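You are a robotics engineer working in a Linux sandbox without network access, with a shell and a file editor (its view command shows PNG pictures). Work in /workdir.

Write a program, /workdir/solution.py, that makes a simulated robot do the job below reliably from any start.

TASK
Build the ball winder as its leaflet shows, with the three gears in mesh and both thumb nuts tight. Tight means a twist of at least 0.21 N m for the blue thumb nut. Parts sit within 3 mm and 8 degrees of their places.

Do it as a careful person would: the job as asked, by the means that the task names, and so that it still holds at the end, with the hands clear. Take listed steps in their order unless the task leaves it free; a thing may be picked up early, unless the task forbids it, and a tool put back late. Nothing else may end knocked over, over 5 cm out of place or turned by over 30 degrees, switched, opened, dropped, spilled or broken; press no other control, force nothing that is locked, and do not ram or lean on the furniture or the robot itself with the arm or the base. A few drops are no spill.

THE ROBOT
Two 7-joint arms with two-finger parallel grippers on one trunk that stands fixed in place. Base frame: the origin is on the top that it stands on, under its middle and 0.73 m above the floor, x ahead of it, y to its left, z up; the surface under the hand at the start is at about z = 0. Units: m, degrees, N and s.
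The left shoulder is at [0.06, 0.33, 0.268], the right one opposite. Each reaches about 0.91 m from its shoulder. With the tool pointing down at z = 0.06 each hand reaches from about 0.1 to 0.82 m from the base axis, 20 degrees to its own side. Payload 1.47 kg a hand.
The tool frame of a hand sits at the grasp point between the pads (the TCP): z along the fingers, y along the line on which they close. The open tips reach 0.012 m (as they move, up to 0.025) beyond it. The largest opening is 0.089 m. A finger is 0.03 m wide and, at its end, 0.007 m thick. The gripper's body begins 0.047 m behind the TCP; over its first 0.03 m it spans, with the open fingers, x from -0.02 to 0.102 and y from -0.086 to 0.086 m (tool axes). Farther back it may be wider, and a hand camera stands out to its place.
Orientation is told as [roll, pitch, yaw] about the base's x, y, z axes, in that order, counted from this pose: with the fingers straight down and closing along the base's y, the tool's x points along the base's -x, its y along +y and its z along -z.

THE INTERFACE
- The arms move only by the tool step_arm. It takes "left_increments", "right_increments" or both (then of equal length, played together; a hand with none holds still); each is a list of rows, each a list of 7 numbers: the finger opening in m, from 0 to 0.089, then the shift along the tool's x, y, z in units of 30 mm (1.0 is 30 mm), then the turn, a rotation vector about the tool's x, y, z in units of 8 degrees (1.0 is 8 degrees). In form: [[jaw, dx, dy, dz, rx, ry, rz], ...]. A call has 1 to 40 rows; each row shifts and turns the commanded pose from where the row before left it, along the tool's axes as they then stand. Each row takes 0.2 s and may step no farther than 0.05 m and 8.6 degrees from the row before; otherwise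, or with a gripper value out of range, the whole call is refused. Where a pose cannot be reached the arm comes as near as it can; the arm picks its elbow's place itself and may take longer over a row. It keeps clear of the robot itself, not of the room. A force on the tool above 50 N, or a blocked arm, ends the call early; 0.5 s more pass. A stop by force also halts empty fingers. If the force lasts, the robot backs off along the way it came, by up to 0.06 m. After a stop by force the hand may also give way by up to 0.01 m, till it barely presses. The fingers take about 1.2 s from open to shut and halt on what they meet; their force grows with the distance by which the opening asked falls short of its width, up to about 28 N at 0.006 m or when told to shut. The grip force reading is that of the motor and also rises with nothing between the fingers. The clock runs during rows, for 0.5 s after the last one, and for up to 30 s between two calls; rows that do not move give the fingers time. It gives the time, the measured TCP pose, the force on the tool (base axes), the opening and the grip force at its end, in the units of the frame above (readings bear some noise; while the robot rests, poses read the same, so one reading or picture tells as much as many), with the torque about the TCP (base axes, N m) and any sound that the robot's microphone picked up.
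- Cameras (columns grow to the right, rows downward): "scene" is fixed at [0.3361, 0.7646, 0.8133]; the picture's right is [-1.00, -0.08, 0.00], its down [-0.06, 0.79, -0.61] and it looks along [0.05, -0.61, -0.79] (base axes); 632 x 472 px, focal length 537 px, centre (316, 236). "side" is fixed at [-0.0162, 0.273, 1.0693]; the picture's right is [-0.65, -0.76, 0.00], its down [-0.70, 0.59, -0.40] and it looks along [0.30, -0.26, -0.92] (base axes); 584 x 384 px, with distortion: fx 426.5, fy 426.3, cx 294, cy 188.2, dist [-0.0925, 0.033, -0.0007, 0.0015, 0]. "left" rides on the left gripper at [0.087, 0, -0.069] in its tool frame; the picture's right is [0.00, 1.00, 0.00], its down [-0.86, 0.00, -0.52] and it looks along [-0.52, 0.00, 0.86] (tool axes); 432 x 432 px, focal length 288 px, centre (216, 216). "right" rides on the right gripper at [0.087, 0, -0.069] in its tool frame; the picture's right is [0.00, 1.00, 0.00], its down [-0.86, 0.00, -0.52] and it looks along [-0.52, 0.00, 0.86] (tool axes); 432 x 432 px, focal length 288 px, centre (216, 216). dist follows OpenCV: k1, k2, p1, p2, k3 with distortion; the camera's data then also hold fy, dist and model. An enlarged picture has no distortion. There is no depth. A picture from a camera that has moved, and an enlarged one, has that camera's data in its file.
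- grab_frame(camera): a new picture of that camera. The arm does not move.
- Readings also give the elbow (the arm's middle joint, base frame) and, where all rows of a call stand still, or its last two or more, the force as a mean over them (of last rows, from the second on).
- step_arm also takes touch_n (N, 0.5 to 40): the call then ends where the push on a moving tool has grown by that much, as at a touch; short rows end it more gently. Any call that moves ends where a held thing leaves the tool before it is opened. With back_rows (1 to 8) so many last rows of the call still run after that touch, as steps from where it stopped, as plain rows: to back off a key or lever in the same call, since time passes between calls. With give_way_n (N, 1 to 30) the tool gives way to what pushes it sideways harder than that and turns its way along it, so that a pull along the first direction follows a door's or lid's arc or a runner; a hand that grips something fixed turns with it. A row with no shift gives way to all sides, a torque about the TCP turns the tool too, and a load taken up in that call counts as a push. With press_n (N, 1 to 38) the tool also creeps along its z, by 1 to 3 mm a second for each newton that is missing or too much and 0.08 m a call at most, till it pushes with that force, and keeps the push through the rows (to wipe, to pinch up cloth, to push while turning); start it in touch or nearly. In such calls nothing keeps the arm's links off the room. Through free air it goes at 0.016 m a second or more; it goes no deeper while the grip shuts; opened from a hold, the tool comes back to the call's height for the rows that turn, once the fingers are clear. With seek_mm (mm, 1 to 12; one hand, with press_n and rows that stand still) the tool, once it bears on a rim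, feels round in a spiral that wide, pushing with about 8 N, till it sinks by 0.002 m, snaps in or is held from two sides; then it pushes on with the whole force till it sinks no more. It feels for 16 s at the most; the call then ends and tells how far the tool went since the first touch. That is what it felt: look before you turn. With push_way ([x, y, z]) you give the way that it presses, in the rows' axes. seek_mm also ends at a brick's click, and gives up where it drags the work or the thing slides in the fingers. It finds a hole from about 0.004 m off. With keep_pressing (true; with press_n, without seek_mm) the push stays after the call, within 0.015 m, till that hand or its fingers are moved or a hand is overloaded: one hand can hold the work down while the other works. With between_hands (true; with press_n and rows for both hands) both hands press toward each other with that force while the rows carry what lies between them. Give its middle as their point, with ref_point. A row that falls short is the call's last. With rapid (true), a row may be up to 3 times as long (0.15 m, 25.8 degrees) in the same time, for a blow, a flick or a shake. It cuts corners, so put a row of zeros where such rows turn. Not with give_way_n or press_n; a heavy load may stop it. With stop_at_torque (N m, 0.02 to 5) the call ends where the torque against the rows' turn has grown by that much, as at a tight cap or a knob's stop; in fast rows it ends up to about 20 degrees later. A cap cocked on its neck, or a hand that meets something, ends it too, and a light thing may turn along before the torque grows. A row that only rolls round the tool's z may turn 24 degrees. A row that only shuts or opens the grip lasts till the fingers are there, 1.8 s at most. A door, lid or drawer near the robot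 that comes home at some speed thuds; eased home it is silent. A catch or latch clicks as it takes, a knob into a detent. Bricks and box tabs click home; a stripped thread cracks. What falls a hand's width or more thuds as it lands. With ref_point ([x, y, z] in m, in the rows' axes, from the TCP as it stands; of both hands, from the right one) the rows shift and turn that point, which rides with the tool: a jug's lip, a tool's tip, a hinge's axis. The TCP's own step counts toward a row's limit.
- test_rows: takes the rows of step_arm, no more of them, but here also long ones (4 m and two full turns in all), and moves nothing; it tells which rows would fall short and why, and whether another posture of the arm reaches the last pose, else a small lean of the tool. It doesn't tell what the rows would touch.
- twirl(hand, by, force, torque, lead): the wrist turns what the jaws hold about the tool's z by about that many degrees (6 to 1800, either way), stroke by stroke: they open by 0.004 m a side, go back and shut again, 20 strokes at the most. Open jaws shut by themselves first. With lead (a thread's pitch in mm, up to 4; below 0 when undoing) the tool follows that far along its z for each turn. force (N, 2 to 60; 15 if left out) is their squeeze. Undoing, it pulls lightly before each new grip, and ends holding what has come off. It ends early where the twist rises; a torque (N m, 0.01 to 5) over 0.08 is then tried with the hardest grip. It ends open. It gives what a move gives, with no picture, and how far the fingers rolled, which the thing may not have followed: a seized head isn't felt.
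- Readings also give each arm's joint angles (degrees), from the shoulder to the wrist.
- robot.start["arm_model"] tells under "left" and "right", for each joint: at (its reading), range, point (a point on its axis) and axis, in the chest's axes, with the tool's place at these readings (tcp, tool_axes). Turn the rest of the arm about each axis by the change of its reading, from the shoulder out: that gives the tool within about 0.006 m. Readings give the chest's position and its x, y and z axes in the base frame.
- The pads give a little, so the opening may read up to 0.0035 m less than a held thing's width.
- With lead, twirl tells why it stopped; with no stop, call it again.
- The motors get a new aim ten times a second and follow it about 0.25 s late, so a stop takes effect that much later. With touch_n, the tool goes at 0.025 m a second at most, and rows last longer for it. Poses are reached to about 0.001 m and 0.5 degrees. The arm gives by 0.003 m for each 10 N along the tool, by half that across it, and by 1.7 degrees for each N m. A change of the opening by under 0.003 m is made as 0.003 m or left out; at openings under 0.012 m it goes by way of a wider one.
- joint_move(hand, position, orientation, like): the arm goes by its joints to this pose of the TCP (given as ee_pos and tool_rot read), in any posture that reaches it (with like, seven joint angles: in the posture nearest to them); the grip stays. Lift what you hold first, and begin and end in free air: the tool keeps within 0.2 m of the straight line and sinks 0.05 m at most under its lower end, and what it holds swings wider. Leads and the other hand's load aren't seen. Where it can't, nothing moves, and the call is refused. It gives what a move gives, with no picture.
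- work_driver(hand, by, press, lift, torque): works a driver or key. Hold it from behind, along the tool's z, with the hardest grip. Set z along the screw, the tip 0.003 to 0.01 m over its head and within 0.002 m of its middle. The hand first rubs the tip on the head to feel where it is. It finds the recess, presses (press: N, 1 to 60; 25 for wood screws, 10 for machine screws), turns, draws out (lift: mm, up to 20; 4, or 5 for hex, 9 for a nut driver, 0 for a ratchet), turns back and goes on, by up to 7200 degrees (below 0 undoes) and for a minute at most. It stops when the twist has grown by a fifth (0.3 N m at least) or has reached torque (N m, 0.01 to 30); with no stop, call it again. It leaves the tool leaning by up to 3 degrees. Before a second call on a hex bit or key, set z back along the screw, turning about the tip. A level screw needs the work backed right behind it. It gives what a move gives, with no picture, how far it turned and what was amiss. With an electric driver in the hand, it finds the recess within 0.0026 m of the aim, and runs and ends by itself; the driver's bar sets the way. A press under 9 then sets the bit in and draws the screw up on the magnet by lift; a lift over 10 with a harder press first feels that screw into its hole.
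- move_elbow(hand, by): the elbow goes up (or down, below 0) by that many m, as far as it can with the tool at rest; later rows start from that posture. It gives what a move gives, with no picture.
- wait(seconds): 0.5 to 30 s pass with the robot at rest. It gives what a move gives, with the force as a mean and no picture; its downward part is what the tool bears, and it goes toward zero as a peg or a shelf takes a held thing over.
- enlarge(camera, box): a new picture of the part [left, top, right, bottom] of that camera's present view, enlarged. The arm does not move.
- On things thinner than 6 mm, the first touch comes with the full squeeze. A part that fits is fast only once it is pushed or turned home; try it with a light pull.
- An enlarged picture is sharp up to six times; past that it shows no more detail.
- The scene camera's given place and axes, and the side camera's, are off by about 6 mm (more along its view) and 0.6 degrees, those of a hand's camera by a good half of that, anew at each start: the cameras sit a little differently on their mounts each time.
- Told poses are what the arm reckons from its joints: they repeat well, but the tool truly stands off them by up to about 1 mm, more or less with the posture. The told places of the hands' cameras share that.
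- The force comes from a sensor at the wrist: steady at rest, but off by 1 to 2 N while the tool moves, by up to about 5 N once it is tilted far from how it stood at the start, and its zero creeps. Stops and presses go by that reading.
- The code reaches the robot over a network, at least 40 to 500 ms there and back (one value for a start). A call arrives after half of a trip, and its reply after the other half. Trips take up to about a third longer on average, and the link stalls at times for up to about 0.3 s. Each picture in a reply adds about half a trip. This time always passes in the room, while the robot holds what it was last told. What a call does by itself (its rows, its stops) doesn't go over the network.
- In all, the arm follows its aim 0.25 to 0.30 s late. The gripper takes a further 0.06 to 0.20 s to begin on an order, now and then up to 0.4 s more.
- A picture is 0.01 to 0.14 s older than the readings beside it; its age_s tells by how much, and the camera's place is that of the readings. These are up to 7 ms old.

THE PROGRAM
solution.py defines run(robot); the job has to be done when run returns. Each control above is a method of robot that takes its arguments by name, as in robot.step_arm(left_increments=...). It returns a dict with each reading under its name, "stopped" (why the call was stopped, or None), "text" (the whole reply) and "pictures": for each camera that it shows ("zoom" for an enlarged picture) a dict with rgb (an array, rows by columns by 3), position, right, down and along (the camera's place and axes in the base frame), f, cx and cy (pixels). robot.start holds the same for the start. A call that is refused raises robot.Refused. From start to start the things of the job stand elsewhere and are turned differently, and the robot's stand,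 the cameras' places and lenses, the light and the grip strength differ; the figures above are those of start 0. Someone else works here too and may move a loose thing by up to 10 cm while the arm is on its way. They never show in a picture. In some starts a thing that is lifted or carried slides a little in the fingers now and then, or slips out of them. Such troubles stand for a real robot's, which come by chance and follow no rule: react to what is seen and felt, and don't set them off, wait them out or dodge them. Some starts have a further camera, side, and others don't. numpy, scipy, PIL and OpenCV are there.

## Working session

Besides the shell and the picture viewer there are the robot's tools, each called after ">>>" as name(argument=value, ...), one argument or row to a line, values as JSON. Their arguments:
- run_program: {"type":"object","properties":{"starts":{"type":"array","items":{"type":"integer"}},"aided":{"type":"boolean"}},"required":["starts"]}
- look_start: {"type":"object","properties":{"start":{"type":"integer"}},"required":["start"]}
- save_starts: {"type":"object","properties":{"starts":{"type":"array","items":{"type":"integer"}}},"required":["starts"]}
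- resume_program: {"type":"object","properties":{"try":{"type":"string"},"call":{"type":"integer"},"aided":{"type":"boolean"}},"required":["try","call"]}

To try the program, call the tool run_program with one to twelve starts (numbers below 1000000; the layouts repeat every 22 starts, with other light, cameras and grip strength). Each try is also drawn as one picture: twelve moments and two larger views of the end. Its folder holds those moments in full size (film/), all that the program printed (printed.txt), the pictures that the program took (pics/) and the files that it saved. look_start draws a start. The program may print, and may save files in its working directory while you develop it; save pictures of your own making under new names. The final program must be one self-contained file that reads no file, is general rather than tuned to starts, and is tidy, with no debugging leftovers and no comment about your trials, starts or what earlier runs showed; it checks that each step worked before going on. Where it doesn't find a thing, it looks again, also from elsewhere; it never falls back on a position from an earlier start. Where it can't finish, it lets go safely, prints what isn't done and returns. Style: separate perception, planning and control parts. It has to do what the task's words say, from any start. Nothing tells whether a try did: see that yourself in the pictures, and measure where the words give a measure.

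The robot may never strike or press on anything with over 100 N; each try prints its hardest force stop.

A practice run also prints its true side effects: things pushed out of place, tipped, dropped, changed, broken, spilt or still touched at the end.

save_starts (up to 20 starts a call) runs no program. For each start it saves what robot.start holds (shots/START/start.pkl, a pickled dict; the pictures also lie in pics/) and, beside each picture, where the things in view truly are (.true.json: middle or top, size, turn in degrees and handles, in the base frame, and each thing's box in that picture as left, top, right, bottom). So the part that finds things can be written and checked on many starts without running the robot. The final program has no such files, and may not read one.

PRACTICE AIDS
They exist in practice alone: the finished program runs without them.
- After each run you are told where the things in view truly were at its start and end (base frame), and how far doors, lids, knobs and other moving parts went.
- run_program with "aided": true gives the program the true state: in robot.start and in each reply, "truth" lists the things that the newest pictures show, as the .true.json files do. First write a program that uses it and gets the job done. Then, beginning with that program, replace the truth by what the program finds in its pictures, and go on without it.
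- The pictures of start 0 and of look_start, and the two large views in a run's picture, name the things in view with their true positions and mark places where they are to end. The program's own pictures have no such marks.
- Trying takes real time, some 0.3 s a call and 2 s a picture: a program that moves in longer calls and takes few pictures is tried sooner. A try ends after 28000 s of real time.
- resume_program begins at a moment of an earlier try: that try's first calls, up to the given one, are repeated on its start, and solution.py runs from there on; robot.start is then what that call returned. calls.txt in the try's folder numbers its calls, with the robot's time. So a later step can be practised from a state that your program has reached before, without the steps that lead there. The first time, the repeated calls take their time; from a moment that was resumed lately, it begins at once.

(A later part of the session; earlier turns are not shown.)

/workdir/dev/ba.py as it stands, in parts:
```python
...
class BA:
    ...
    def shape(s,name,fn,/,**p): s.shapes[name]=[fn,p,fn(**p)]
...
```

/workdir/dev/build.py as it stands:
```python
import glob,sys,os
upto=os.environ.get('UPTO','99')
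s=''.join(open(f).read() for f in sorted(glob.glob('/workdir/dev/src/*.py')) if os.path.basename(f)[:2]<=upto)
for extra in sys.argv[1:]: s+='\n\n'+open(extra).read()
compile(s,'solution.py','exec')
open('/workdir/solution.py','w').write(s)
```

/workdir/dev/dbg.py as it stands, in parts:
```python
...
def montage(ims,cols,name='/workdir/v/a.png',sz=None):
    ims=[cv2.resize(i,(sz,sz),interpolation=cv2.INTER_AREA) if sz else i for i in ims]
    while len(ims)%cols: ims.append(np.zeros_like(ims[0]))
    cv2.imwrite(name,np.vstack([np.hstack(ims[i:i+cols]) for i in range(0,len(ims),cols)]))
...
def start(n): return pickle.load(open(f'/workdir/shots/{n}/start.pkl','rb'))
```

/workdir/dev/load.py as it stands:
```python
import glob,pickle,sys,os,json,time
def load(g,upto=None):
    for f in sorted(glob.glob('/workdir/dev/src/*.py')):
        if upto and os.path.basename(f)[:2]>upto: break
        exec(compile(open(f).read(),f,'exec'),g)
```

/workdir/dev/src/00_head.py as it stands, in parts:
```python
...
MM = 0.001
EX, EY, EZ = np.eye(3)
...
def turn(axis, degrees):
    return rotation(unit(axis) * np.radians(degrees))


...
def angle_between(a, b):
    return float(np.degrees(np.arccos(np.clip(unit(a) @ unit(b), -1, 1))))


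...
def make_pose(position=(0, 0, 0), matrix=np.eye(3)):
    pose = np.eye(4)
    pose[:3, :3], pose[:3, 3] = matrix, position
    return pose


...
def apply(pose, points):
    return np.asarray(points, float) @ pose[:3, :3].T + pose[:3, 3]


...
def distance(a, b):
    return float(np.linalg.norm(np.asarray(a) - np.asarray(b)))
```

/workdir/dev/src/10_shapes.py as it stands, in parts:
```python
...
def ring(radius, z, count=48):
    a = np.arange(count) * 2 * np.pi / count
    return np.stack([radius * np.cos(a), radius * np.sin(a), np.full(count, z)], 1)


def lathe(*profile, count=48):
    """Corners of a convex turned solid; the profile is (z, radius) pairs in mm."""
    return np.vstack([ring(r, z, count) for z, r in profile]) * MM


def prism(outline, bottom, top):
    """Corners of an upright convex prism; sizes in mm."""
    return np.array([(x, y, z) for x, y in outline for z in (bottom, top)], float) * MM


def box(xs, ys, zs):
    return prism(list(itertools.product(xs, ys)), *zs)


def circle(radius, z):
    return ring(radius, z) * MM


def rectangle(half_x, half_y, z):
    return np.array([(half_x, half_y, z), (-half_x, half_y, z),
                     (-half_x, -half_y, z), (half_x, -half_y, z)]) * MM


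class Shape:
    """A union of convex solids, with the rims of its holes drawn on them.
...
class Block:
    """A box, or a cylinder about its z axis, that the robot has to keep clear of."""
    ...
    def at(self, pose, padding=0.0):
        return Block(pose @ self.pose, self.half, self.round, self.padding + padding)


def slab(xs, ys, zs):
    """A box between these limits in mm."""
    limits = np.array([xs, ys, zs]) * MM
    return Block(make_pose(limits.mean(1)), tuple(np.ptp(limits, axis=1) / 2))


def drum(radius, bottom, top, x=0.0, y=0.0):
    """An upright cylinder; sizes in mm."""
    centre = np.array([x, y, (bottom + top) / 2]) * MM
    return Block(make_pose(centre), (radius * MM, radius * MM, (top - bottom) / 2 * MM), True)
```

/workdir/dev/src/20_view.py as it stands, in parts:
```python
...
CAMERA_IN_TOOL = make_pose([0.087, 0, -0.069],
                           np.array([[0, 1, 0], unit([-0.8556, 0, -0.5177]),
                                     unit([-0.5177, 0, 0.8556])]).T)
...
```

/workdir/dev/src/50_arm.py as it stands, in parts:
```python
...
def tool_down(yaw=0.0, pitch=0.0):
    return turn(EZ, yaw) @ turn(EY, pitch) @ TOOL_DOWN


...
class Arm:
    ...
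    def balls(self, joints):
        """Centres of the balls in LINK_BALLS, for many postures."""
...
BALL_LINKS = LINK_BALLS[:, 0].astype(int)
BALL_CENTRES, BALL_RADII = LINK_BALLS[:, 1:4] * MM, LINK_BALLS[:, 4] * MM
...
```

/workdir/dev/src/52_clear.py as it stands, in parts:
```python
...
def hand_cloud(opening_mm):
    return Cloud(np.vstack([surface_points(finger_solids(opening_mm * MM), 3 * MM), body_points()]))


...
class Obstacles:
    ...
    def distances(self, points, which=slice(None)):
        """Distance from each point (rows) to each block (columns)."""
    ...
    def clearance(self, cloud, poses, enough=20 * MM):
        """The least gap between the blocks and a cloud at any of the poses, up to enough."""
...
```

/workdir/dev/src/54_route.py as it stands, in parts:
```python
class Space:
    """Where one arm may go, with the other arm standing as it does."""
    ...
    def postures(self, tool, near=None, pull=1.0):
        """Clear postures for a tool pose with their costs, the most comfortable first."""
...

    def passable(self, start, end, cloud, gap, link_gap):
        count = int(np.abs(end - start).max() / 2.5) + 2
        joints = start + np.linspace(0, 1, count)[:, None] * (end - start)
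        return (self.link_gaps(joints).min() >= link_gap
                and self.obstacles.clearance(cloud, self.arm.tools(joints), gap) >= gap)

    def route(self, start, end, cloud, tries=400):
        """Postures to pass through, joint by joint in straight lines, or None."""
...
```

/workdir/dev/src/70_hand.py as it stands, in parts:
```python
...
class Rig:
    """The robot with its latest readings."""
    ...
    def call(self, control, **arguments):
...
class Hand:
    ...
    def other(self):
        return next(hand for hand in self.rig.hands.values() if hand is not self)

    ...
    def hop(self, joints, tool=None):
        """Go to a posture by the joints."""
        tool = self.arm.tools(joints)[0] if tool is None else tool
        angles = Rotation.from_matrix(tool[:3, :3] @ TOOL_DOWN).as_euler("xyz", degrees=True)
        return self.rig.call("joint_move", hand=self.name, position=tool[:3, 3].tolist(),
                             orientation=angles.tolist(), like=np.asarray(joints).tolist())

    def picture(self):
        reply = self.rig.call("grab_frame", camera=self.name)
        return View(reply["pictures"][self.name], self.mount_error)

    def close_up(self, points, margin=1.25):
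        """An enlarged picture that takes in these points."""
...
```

View /workdir/v/a.png

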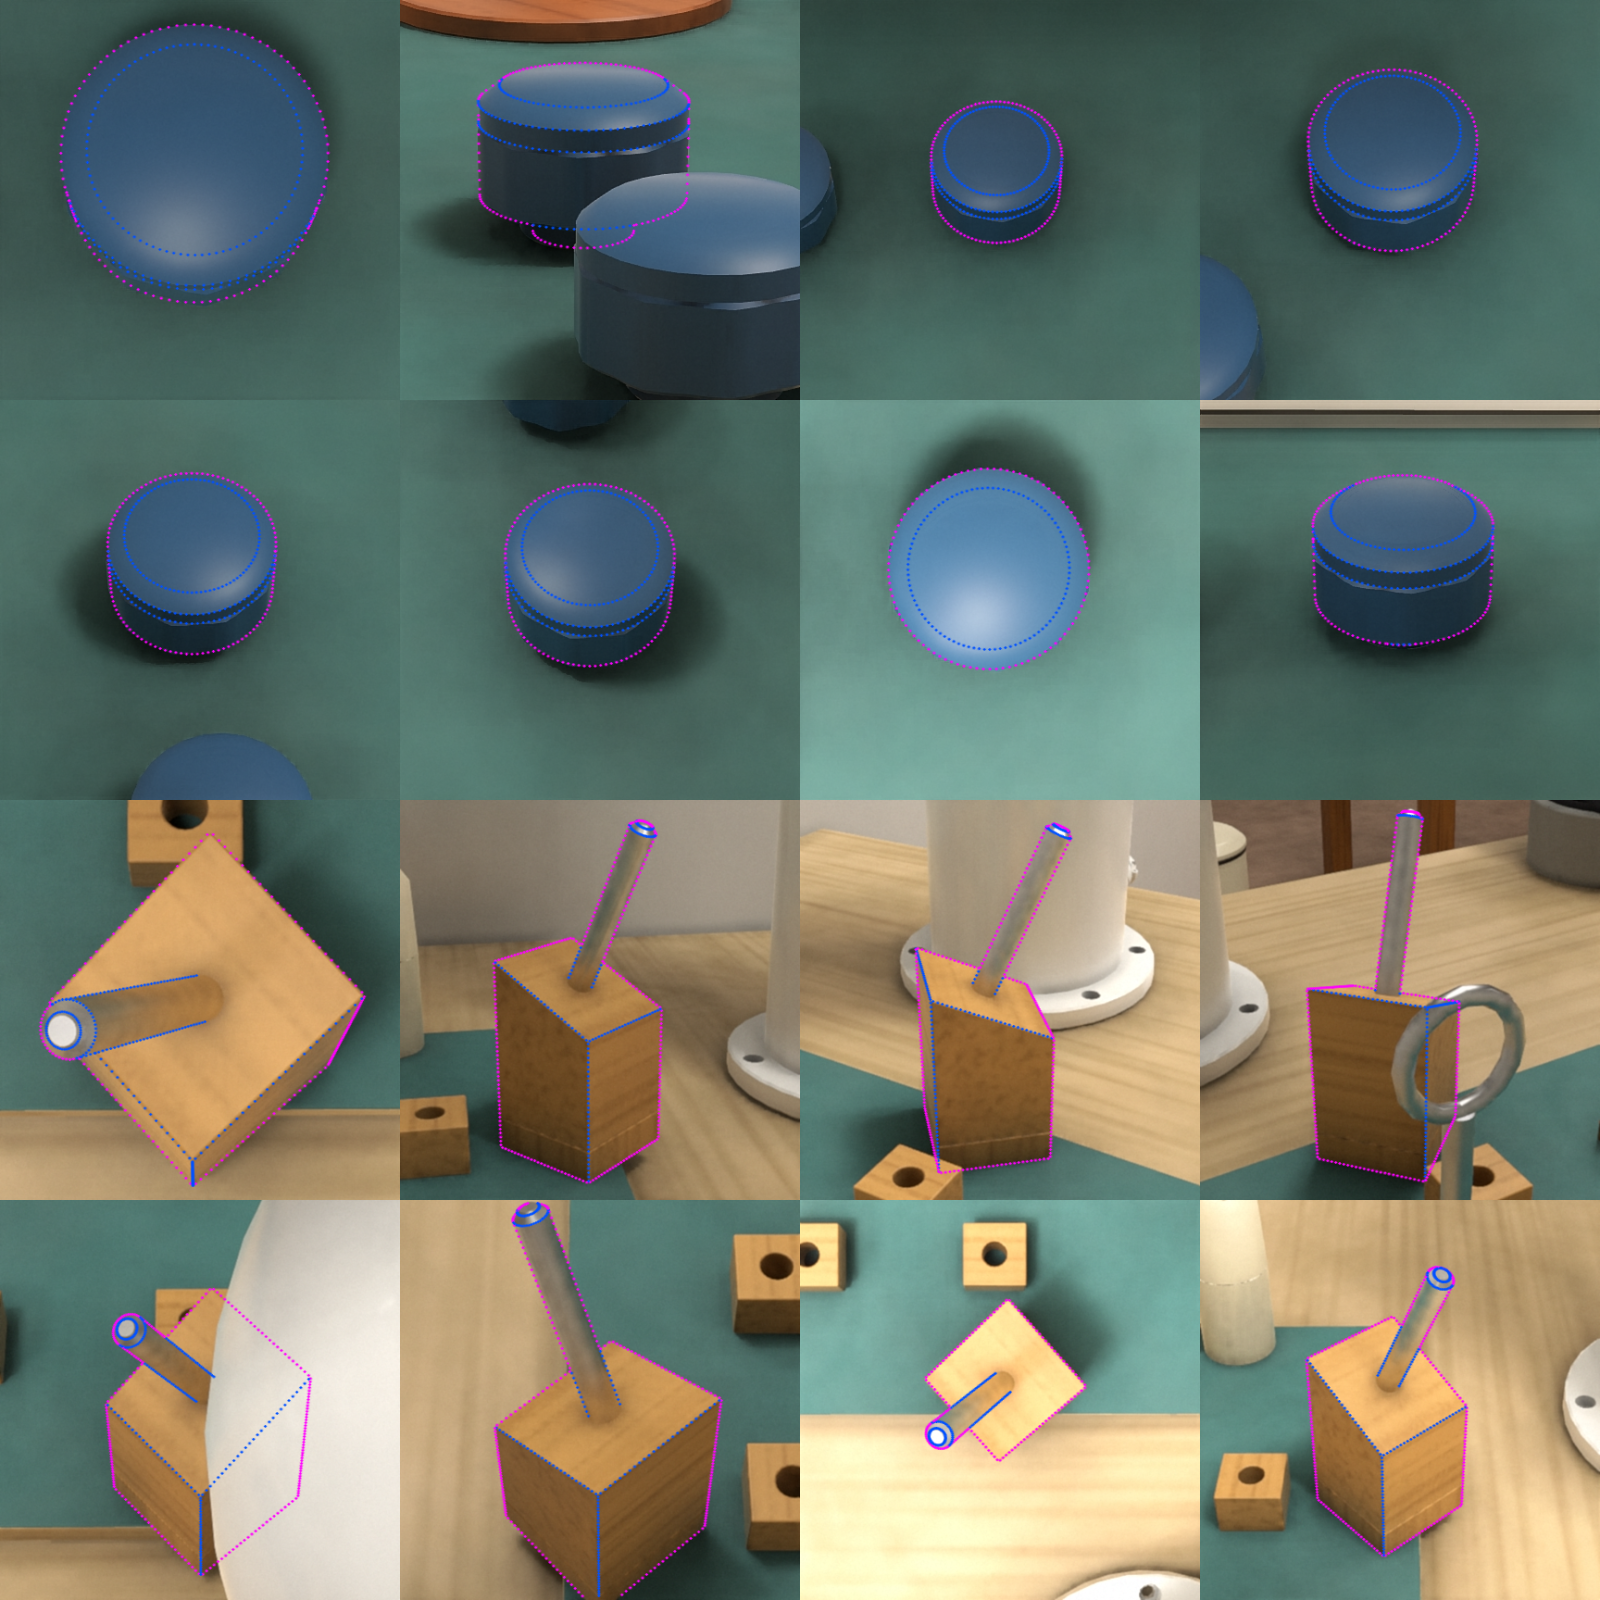

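```bash
cd /workdir/dev; cat > t3.py <<'E'
from load import *; load(globals()); exec(open('dbg.py').read())
log,truth=pickle.load(open('../runs/007_start0/data.pkl','rb'))
a=[l[2]['rgb'][...,::-1] for l in log if l[0]=='survey']
montage([a[2],a[3],a[1],a[0]],4,'/workdir/v/a.png')
for l in log:
    if l[0]=='survey': print(l[2]['position'].round(3),l[2]['right'].round(2),l[2]['down'].round(2),l[3][:3,3].round(3),l[4])
E
python3 t3.py
```

```text
[ 0.328 -0.33   0.42 ] [-0.  1. -0.] [1.   0.   0.01] [ 0.368 -0.33   0.316] [-87.9 -32.3  69.6 108.2  16.7 112.9 153.4]
[ 0.328 -0.07   0.42 ] [0. 1. 0.] [ 1. -0.  0.] [ 0.367 -0.07   0.316] [  -6.6    8.5   40.1   94.9   12.   104.2 -145.2]
[0.329 0.431 0.421] [ 0.  1. -0.] [ 1. -0.  0.] [0.368 0.43  0.316] [  88.7  -48.5  -70.1  103.3  -31.6  123.8 -153.6]
[0.329 0.171 0.421] [0. 1. 0.] [ 1.  0. -0.] [0.367 0.17  0.316] [ 119.3  -37.9  -76.9  103.4  -13.1  107.9 -129. ]
```

View /workdir/v/a.png

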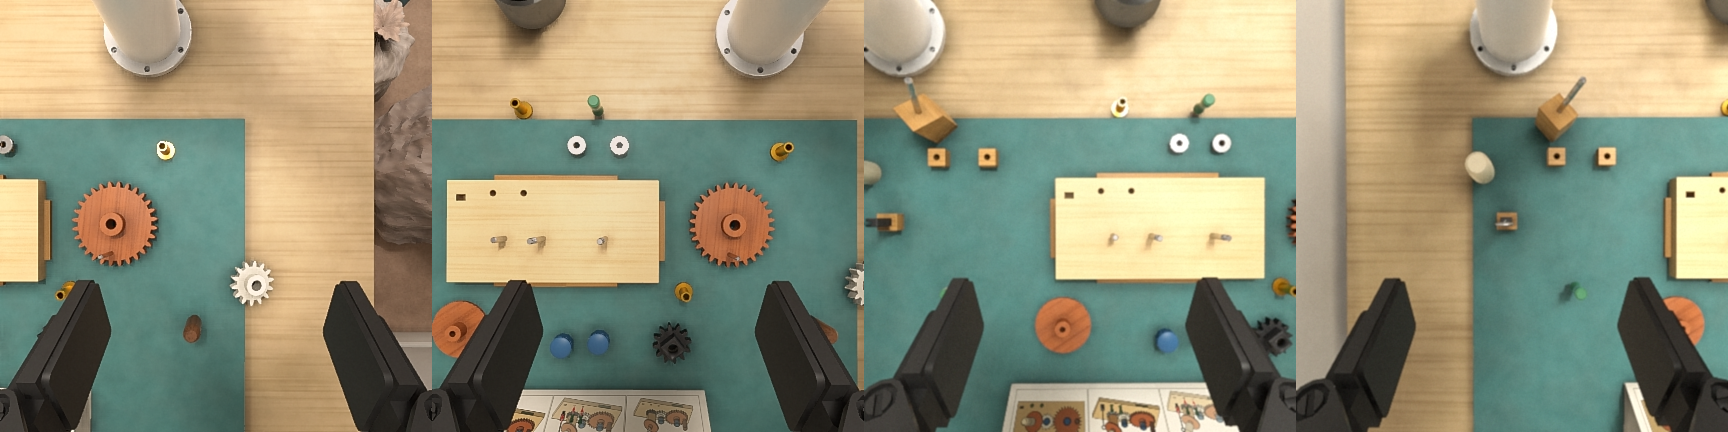

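```bash
cd /workdir/dev; df -h /workdir | tail -1; cat > src/12_kit.py <<'E'


def moved(corners, x=0.0, y=0.0, z=0.0):
    return corners + np.array([x, y, z]) * MM


def toothed_disc(teeth):
    """A gear's body: module 4, 12 mm thick, with a tooth on its x axis."""
    pitch = 2.0 * teeth
    flank = [(pitch - 6.5, 2.9), (pitch - 4.45, 2.91), (pitch - 0.4, 2.58), (pitch + 3.3, 0.95)]
    tooth = prism(flank + [(x, -y) for x, y in flank], 0.4, 12)
    return ([lathe((0.4, pitch - 4.45), (12, pitch - 4.45))]
            + [tooth @ turn(EZ, 360 * k / teeth).T for k in range(teeth)])


def wire_eye(z, radius, wire, pieces=12):
    """An upright ring of round wire, as a chain of convex pieces."""
    section = moved(ring(wire, 0, 16) * MM, radius)
    return [moved(np.vstack([section @ turn(EY, 360 * (k + end) / pieces).T for end in (0, 1)]), z=z)
            for k in range(pieces)]


@dataclass(frozen=True)
class Hold:
    """A stretch of a part's z axis where the fingers may close on it; sizes in mm."""
    bottom: float
    top: float
    width: float
    azimuths: tuple = tuple(range(0, 360, 15))   # of the tool's x axis; the pads close across it


@dataclass(eq=False)
class Kind:
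    """A sort of part.  Its z axis points up its bore or tenon, from the end that goes on first."""
    name: str
    count: int
    colour: str
    shape: Shape
    blocks: list
    holds: list
    period: float = 0.0     # it looks the same after this turn about z; 0 if it is round


SLANT = 25.0
PIN_ON_HEAD = make_pose([0, 0, 56 * MM], turn(EY, SLANT))
PIN_ON_CRANK = make_pose([-41 * MM, 0, 12 * MM])
SQUARE = (0, 90, 180, 270)

BUSH = Kind("brass bush", 3, "brass",
            Shape([lathe((0, 12.4), (0.6, 13), (3.4, 13), (4, 12.4)),
                   lathe((4, 7), (29.4, 7), (30, 6.4))], [circle(4.2, 30)]),
            [drum(13, 0, 4), drum(7, 4, 30)], [Hold(5, 29.4, 14)])
CRANK_GEAR = Kind("crank gear", 1, "red",
                  Shape(toothed_disc(28) + [lathe((12, 16), (24.8, 16)),
                                            moved(lathe((12, 3), (50.8, 3), (52, 1.8)), -41)],
                        [circle(7.3, 24.8)]),
                  [drum(59.4, 0, 12), drum(16, 12, 25), drum(3, 12, 52, x=-41)],
                  [Hold(12, 24.8, 32)], 360)
IDLER = Kind("idler gear", 1, "white",
             Shape(toothed_disc(14) + [lathe((12, 14), (24.8, 14))], [circle(7.3, 24.8)]),
             [drum(31.4, 0, 12), drum(14, 12, 25)], [Hold(12, 24.8, 28)], 360 / 14)
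SPOOL_GEAR = Kind("spool gear", 1, "black",
                  Shape(toothed_disc(12) + [np.vstack([box((-12, 12), (-12, 12), (12, 26.2)),
                                                       rectangle(10.5, 10.5, 27.7)])],
                        [circle(7.25, 27.7)]),
                  [drum(27.4, 0, 12), slab((-12, 12), (-12, 12), (12, 28))],
                  [Hold(12, 26.2, 24, SQUARE)], 90)
WASHER = Kind("washer", 2, "steel",
              Shape([lathe((0, 12.4), (0.6, 13), (2.4, 13), (3, 12.4))], [circle(4.45, 3)]),
              [drum(13, 0, 3)], [Hold(0, 3, 26)])
NUT = Kind("thumb nut", 2, "blue",
           Shape([lathe((0, 8), (5.8, 8)), lathe((5.8, 14.5), (19.3, 14.5), (20.6, 12.5), (21.5, 9))]),
           [drum(8, 0, 6), drum(15, 6, 21.5)], [Hold(6, 19.3, 29)])
CRANK_GRIP = Kind("crank grip", 1, "brown",
                  Shape([lathe((0, 7.9), (12.5, 7.9)), lathe((12.5, 11), (50, 11), (55, 7))]),
                  [drum(8, 0, 12.5), drum(11, 12.5, 55)], [Hold(12.5, 50, 22)])
HEAD = Kind("spool head", 1, "wood",
            Shape([np.vstack([rectangle(18.9, 18.9, 0.3), apply(
                PIN_ON_HEAD, rectangle(18.9 / np.cos(np.radians(SLANT)), 18.9, 0))]),
                apply(PIN_ON_HEAD, lathe((-1, 4), (56.2, 4), (57.7, 2.5)))]),
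            [slab((-19, 19), (-19, 19), (0, 50)), slab((-21, 21), (-19, 19), (-14, 0)).at(PIN_ON_HEAD),
             drum(4, 0, 58).at(PIN_ON_HEAD)],
            [Hold(0, 56, 38, (0, 180)), Hold(0, 47, 38, (90, 270))], 360)
DISC = Kind("spool disc", 1, "red",
            Shape([lathe((0, 40), (4.2, 40), count=64), lathe((4.2, 11), (19.6, 11))], [circle(4.25, 19.6)]),
            [drum(40, 0, 4.5), drum(11, 4.5, 20)], [Hold(4.5, 19.6, 22)])
SPOOL = Kind("winding spool", 1, "cream",
             Shape([lathe((0, 16.05), (40.5, 16.05), (71.8, 14.6), (77, 11))]),
             [drum(16, 0, 77)], [Hold(0, 44, 32)])
GUIDE = Kind("yarn guide", 1, "black",
             Shape([box((-6, 6), (-4, 4), (0, 15)), box((-7.7, 7.7), (-5.5, 5.5), (15, 44.3)),
                    lathe((44.3, 2), (120, 2), count=24)] + wire_eye(128, 8, 1.3)),
             [slab((-8, 8), (-6, 6), (0, 45)), drum(2, 45, 120), slab((-10, 10), (-2, 2), (118, 138))],
             [Hold(15, 44, 16, (90, 270))], 180)
POST = Kind("tension post", 2, "green",
            Shape([lathe((0, 3.2), (0.8, 4), (15, 4)), lathe((15, 8), (18.3, 8), (22.9, 5.7)),
                   lathe((22.9, 5.7), (35, 5.7)), lathe((35, 5.7), (39, 8), (49, 8), (51, 6))]),
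            [drum(4, 0, 15), drum(8, 15, 51)], [Hold(39, 49, 16)])
KINDS = (BUSH, CRANK_GEAR, IDLER, SPOOL_GEAR, WASHER, NUT, CRANK_GRIP, HEAD, DISC, SPOOL, GUIDE, POST)

# The base's frame: the middle of the board's top, y along the board toward the crank.
CRANK_AXLE, IDLER_AXLE, SPOOL_AXLE = (10.05, 71.85, 46.4), (10.05, -12.9, 46.4), (10.05, -65.7, 29.2)
AXLES = (CRANK_AXLE, IDLER_AXLE, SPOOL_AXLE)    # x, y and height in mm
POST_HOLES, GUIDE_HOLE = ((-52, -40), (-52, -82)), (-46, -126)
BASE_SHAPE = Shape(
    [box((-69.9, 69.9), (-144.9, 144.9), (-20, 0))]
    + [moved(lathe((0, 3.95), (top - 1, 3.95), (top, 2.95)), x, y) for x, y, top in AXLES],
    [moved(circle(4.4, 0), *hole) for hole in POST_HOLES] + [moved(rectangle(4.4, 6.4, 0), *GUIDE_HOLE)],
    spacing=3 * MM)
BASE_BLOCKS = ([slab((-70, 70), (-145, 145), (-20, 0)), slab((-82, 82), (-157, 157), (-20, -10))]
               + [drum(4, 0, top, x, y) for x, y, top in AXLES])
E
python3 - <<'E'
s=open('/workdir/dev/src/54_route.py').read()
s=s.replace('''    def passable(self, start''','''    def sight_gap(self, joints, eye, target, size):
        """By how much the view of a thing of this radius misses everything else."""
        shares = np.linspace(0.1, 1 - size / distance(eye, target), 16)
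        points = eye + shares[:, None] * (target - eye)
        links = BALL_LINKS < 5
        own = np.linalg.norm(points[:, None] - self.arm.balls(joints)[0, links], axis=2) - BALL_RADII[links]
        gaps = np.minimum(self.obstacles.distances(points).min(1), own.min(1))
        return float((gaps - size * shares).min())

    def passable(self, start''')
open('/workdir/dev/src/54_route.py','w').write(s)
E
cat > x_c3.py <<'E'
import pickle,time
def view_pose(X,d,yaw,tilt):
    R=tool_down(yaw,31.2-tilt); C=R@CAMERA_IN_TOOL[:3,:3]
    return make_pose(np.array(X)-C[:,2]*d-R@CAMERA_IN_TOOL[:3,3],R)
def run(robot):
    rig=Rig(robot); log=[]
    truth=robot.start['truth']
    tr=[t for t in truth if t['name'].startswith('wire')][0]['centre']
    bx,by=tr[0]+0.015,tr[1]+0.39
    B=make_pose([bx,by,0])
    lf=Block(make_pose([bx+0.225+0.075+0.087,by,0.009+0.13-0.05],turn(EY,30)),(0.1,0.185,0.16))
    fixed=[slab((-1000,2000),(-2000,2000),(-100,10)),slab((-1000,2000),(-1500,-620),(0,2000)).at(make_pose([0,by,0])),slab((420,1000),(-2000,2000),(0,2000)).at(B),lf,
      slab((-250,70),(-45,45),(0,900)),slab((-75,75),(-150,150),(0,29)).at(B)]
    pb=[drum(max(t['size'][:2]) /2/MM+2 if t['tilt']<45 else max(t['size'])/2/MM+2,0,t['foot_top_z'][1]/MM+3,t['centre'][0]/MM,t['centre'][1]/MM) for t in truth]
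    blocks=fixed+pb+[slab((-75,75),(-150,150),(0,85)).at(B)]
    cloud=hand_cloud(89)
    def go(h,T,q=None):
        sp=Space(h.arm,blocks,h.other.arm,h.other.joints)
        if sp.obstacles.clearance(cloud,T)<0.008: return False
        if q is None:
            Q,c=sp.postures(T,h.joints)
            if not len(Q): print('no posture');return False
            q=Q[0]
        path=sp.route(h.joints,q,cloud)
        if path is None: print('no way');return False
        try:
            for w in path:
                q0=h.joints;n=int(np.abs(w-q0).max()/60)+1
                for k in range(1,n+1):
                    r=h.hop(q0+(w-q0)*k/n)
                    if r['stopped']: print(r['stopped'])
        except Trouble as e:
            print(str(e)[:80],np.round(q0),np.round(w));return False
        rig.call('wait',seconds=0.6)
        return True
    def keep(name,h,v):
        pic=dict(png=cv2.imencode('.png',v.rgb)[1],f=v.f,cx=v.centre[0]+.5,cy=v.centre[1]+.5,position=v.told[:3,3],right=v.told[:3,0],down=v.told[:3,1],along=v.told[:3,2])
        log.append((name,h.name,pic,h.tool,h.joints,h.opening,h.other.joints,rig.readings.get('truth')))
    L,Rr=rig.hands['left'],rig.hands['right']
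    def park(h,sg): go(h,make_pose([0.3,sg*0.38,0.38],tool_down(0,10)))
    for h,sg in ((Rr,-1),(L,1)): park(h,sg)
    for h,sg in ((Rr,-1),(L,1)):
        if go(h,view_pose([0.36,sg*0.1,0],0.45,0,0)): keep('first',h,h.picture())
        for (d,yaw,tilt) in ((0.27,0,0),(0.25,-60,35),(0.25,60,35),(0.2,0,50)):
            if go(h,view_pose([bx,by-0.02,0.04],d,-sg*yaw,tilt)):
                keep('base',h,h.picture())
                keep('holes',h,h.close_up(np.array([[bx-0.05,by-0.015,0.03],[bx-0.05,by-0.14,0.03],[bx+0.01,by-0.02,0.08],[bx+0.01,by-0.08,0.06]])))
        for x,tilt,ys in ((-0.06,0,(0.09,0.27,0.44)),(0.15,18,(0.44,0.27,0.09))):
            for y in ys:
                if go(h,view_pose([bx+x,by+sg*y,0],0.33,0,tilt)): keep('survey',h,h.picture())
        for i,t in sorted(enumerate(truth),key=lambda e:e[1]['centre'][1]):
            if t['centre'][1]*sg<=0: continue
            X=np.array(t['centre']);size=np.linalg.norm(t['size'])/2.6
            seen=[]
            for k in range(2):
                sp=Space(h.arm,fixed[1:]+pb[:i]+pb[i+1:],h.other.arm,h.other.joints);opts=[]
                for tilt in (35,50,15):
                    for yaw in range(-180,180,30):
                        T=view_pose(X,0.17+size,yaw,tilt);eye=(T@CAMERA_IN_TOOL)[:3,3]
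                        if T[2,3]<0.07 or sp.obstacles.clearance(cloud,T)<0.015: continue
                        Q,c=sp.postures(T,h.joints)
                        if not len(Q): continue
                        cost=c[0]+abs(tilt-38)/25+max(0,-sp.sight_gap(Q[0],eye,X,size))/0.004+sum(max(0,60-angle_between(eye-X,s))/12 for s in seen)
                        opts.append((cost,T,Q[0],eye-X))
                for cost,T,q,d in sorted(opts,key=lambda o:o[0])[:3]:
                    if go(h,T,q):
                        seen.append(d);keep(i,h,h.close_up(X+box((-1,1),(-1,1),(-1,1))/MM*size*0.85,1.0));break
        park(h,sg)
    pickle.dump((log,truth,robot.start['arm_model'],robot.start['chest position']),open('data.pkl','wb'))
E
python3 -c "
from load import *;t=time.time();load(globals());print(time.time()-t,[(k.name,len(k.shape.points)) for k in KINDS])"; python3 build.py x_c3.py
```

```text
/dev/vda        252G  1.8G   80G   3% /
0.7566051483154297 [('brass bush', 1584), ('crank gear', 4480), ('idler gear', 1944), ('spool gear', 1328), ('washer', 624), ('thumb nut', 1296), ('crank grip', 2112), ('spool head', 2380), ('spool disc', 1200), ('winding spool', 2928), ('yarn guide', 2254), ('tension post', 2256)]
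```

>>> run_program(
  starts=[109,120,131],
  aided=true,
)

```text
start 109: the program ran to its end; ended at 310 s after 222 calls; force stops 0; side effects: none; picture: runs/009_start109/film.png
truly, at the start (base frame, m): flanged brass bush middle [0.459, 0.087, 0.024], turned -70.0 degrees; flanged brass bush middle [0.202, 0.226, 0.024], turned -77.0 degrees; flanged brass bush middle [0.153, 0.0, 0.01], turned 89.0 degrees; large crank gear middle [0.401, 0.252, 0.035], turned 25.0 degrees; white idler gear middle [0.474, 0.429, 0.02], turned -113.0 degrees; black spool gear middle [0.215, 0.346, 0.023], turned -167.0 degrees; steel axle washer middle [0.225, 0.08, 0.019], turned -90.0 degrees; steel axle washer middle [0.225, 0.02, 0.019], turned -90.0 degrees; crank grip middle [0.525, 0.289, 0.037], turned -109.0 degrees; slanted spool head middle [0.432, -0.335, 0.064], turned -23.0 degrees; spool disc middle [0.468, -0.434, 0.019], turned 136.0 degrees; winding spool middle [0.531, -0.053, 0.048], turned 116.0 degrees; wire yarn guide middle [0.335, -0.39, 0.08], turned -90.0 degrees; green tension post middle [0.179, -0.309, 0.026], turned 155.0 degrees; green tension post middle [0.172, -0.217, 0.026], turned 146.0 degrees; blue thumb nut middle [0.166, -0.356, 0.014], turned 95.0 degrees
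truly, at the end (base frame, m): flanged brass bush middle [0.459, 0.087, 0.024], turned -70.0 degrees; flanged brass bush middle [0.202, 0.226, 0.024], turned -77.0 degrees; flanged brass bush middle [0.153, 0.0, 0.01], turned 89.0 degrees; large crank gear middle [0.401, 0.252, 0.035], turned 25.0 degrees; white idler gear middle [0.474, 0.429, 0.02], turned -113.0 degrees; black spool gear middle [0.215, 0.346, 0.023], turned -167.0 degrees; steel axle washer middle [0.225, 0.08, 0.019], turned -90.0 degrees; steel axle washer middle [0.225, 0.02, 0.019], turned -90.0 degrees; crank grip middle [0.525, 0.289, 0.037], turned -109.0 degrees; slanted spool head middle [0.432, -0.335, 0.064], turned -23.0 degrees; spool disc middle [0.468, -0.434, 0.019], turned 136.0 degrees; winding spool middle [0.531, -0.053, 0.048], turned 116.0 degrees; wire yarn guide middle [0.335, -0.39, 0.08], turned -90.0 degrees; green tension post middle [0.179, -0.309, 0.026], turned 155.0 degrees; green tension post middle [0.172, -0.217, 0.026], turned 146.0 degrees; blue thumb nut middle [0.166, -0.356, 0.014], turned 95.0 degrees

start 120: the program ran to its end; ended at 325 s after 229 calls; force stops 0; side effects: none; picture: runs/009_start120/film.png
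truly, at the start (base frame, m): flanged brass bush middle [0.428, 0.399, 0.01], turned -30.0 degrees; flanged brass bush middle [0.172, 0.273, 0.019], turned -170.0 degrees; flanged brass bush middle [0.464, 0.122, 0.024], turned -14.0 degrees; large crank gear middle [0.296, 0.355, 0.035], turned 148.0 degrees; white idler gear middle [0.508, 0.34, 0.022], turned -146.0 degrees; black spool gear middle [0.193, 0.196, 0.023], turned 4.0 degrees; steel axle washer middle [0.225, 0.03, 0.019], turned -90.0 degrees; steel axle washer middle [0.225, -0.03, 0.019], turned -90.0 degrees; crank grip middle [0.261, 0.239, 0.037], turned 94.0 degrees; slanted spool head middle [0.339, -0.285, 0.064], turned 4.0 degrees; spool disc middle [0.466, -0.448, 0.019], turned -47.0 degrees; winding spool middle [0.272, -0.399, 0.048], turned -96.0 degrees; wire yarn guide middle [0.335, -0.44, 0.08], turned -90.0 degrees; green tension post middle [0.255, -0.455, 0.035], turned -47.0 degrees; green tension post middle [0.527, -0.191, 0.035], turned 122.0 degrees; blue thumb nut middle [0.203, -0.217, 0.02], turned -104.0 degrees
truly, at the end (base frame, m): flanged brass bush middle [0.428, 0.399, 0.01], turned -30.0 degrees; flanged brass bush middle [0.172, 0.273, 0.019], turned -170.0 degrees; flanged brass bush middle [0.464, 0.122, 0.024], turned -14.0 degrees; large crank gear middle [0.296, 0.355, 0.035], turned 148.0 degrees; white idler gear middle [0.508, 0.34, 0.022], turned -146.0 degrees; black spool gear middle [0.193, 0.196, 0.023], turned 4.0 degrees; steel axle washer middle [0.225, 0.03, 0.019], turned -90.0 degrees; steel axle washer middle [0.225, -0.03, 0.019], turned -90.0 degrees; crank grip middle [0.261, 0.239, 0.037], turned 94.0 degrees; slanted spool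 head middle [0.339, -0.285, 0.064], turned 4.0 degrees; spool disc middle [0.466, -0.448, 0.019], turned -47.0 degrees; winding spool middle [0.272, -0.399, 0.048], turned -96.0 degrees; wire yarn guide middle [0.335, -0.44, 0.08], turned -90.0 degrees; green tension post middle [0.255, -0.455, 0.035], turned -47.0 degrees; green tension post middle [0.527, -0.191, 0.035], turned 122.0 degrees; blue thumb nut middle [0.203, -0.217, 0.02], turned -104.0 degrees

start 131: the program ran to its end; ended at 248 s after 216 calls; force stops 0; side effects: none; picture: runs/009_start131/film.png
truly, at the start (base frame, m): flanged brass bush middle [0.459, 0.087, 0.024], turned -70.0 degrees; flanged brass bush middle [0.202, 0.226, 0.024], turned -77.0 degrees; flanged brass bush middle [0.153, 0.0, 0.01], turned 89.0 degrees; large crank gear middle [0.401, 0.252, 0.035], turned 25.0 degrees; white idler gear middle [0.474, 0.429, 0.02], turned -113.0 degrees; black spool gear middle [0.215, 0.346, 0.023], turned -167.0 degrees; steel axle washer middle [0.225, 0.08, 0.019], turned -90.0 degrees; steel axle washer middle [0.225, 0.02, 0.019], turned -90.0 degrees; crank grip middle [0.525, 0.289, 0.037], turned -109.0 degrees; slanted spool head middle [0.432, -0.335, 0.064], turned -23.0 degrees; spool disc middle [0.468, -0.434, 0.019], turned 136.0 degrees; winding spool middle [0.531, -0.053, 0.048], turned 116.0 degrees; wire yarn guide middle [0.335, -0.39, 0.08], turned -90.0 degrees; green tension post middle [0.179, -0.309, 0.026], turned 155.0 degrees; green tension post middle [0.172, -0.217, 0.026], turned 146.0 degrees; blue thumb nut middle [0.166, -0.356, 0.014], turned 95.0 degrees
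truly, at the end (base frame, m): flanged brass bush middle [0.459, 0.087, 0.024], turned -70.0 degrees; flanged brass bush middle [0.202, 0.226, 0.024], turned -77.0 degrees; flanged brass bush middle [0.153, 0.0, 0.01], turned 89.0 degrees; large crank gear middle [0.401, 0.252, 0.035], turned 25.0 degrees; white idler gear middle [0.474, 0.429, 0.02], turned -113.0 degrees; black spool gear middle [0.215, 0.346, 0.023], turned -167.0 degrees; steel axle washer middle [0.225, 0.08, 0.019], turned -90.0 degrees; steel axle washer middle [0.225, 0.02, 0.019], turned -90.0 degrees; crank grip middle [0.525, 0.289, 0.037], turned -109.0 degrees; slanted spool head middle [0.432, -0.335, 0.064], turned -23.0 degrees; spool disc middle [0.468, -0.434, 0.019], turned 136.0 degrees; winding spool middle [0.531, -0.053, 0.048], turned 116.0 degrees; wire yarn guide middle [0.335, -0.39, 0.08], turned -90.0 degrees; green tension post middle [0.179, -0.309, 0.026], turned 155.0 degrees; green tension post middle [0.172, -0.217, 0.026], turned 146.0 degrees; blue thumb nut middle [0.166, -0.356, 0.014], turned 95.0 degrees
```

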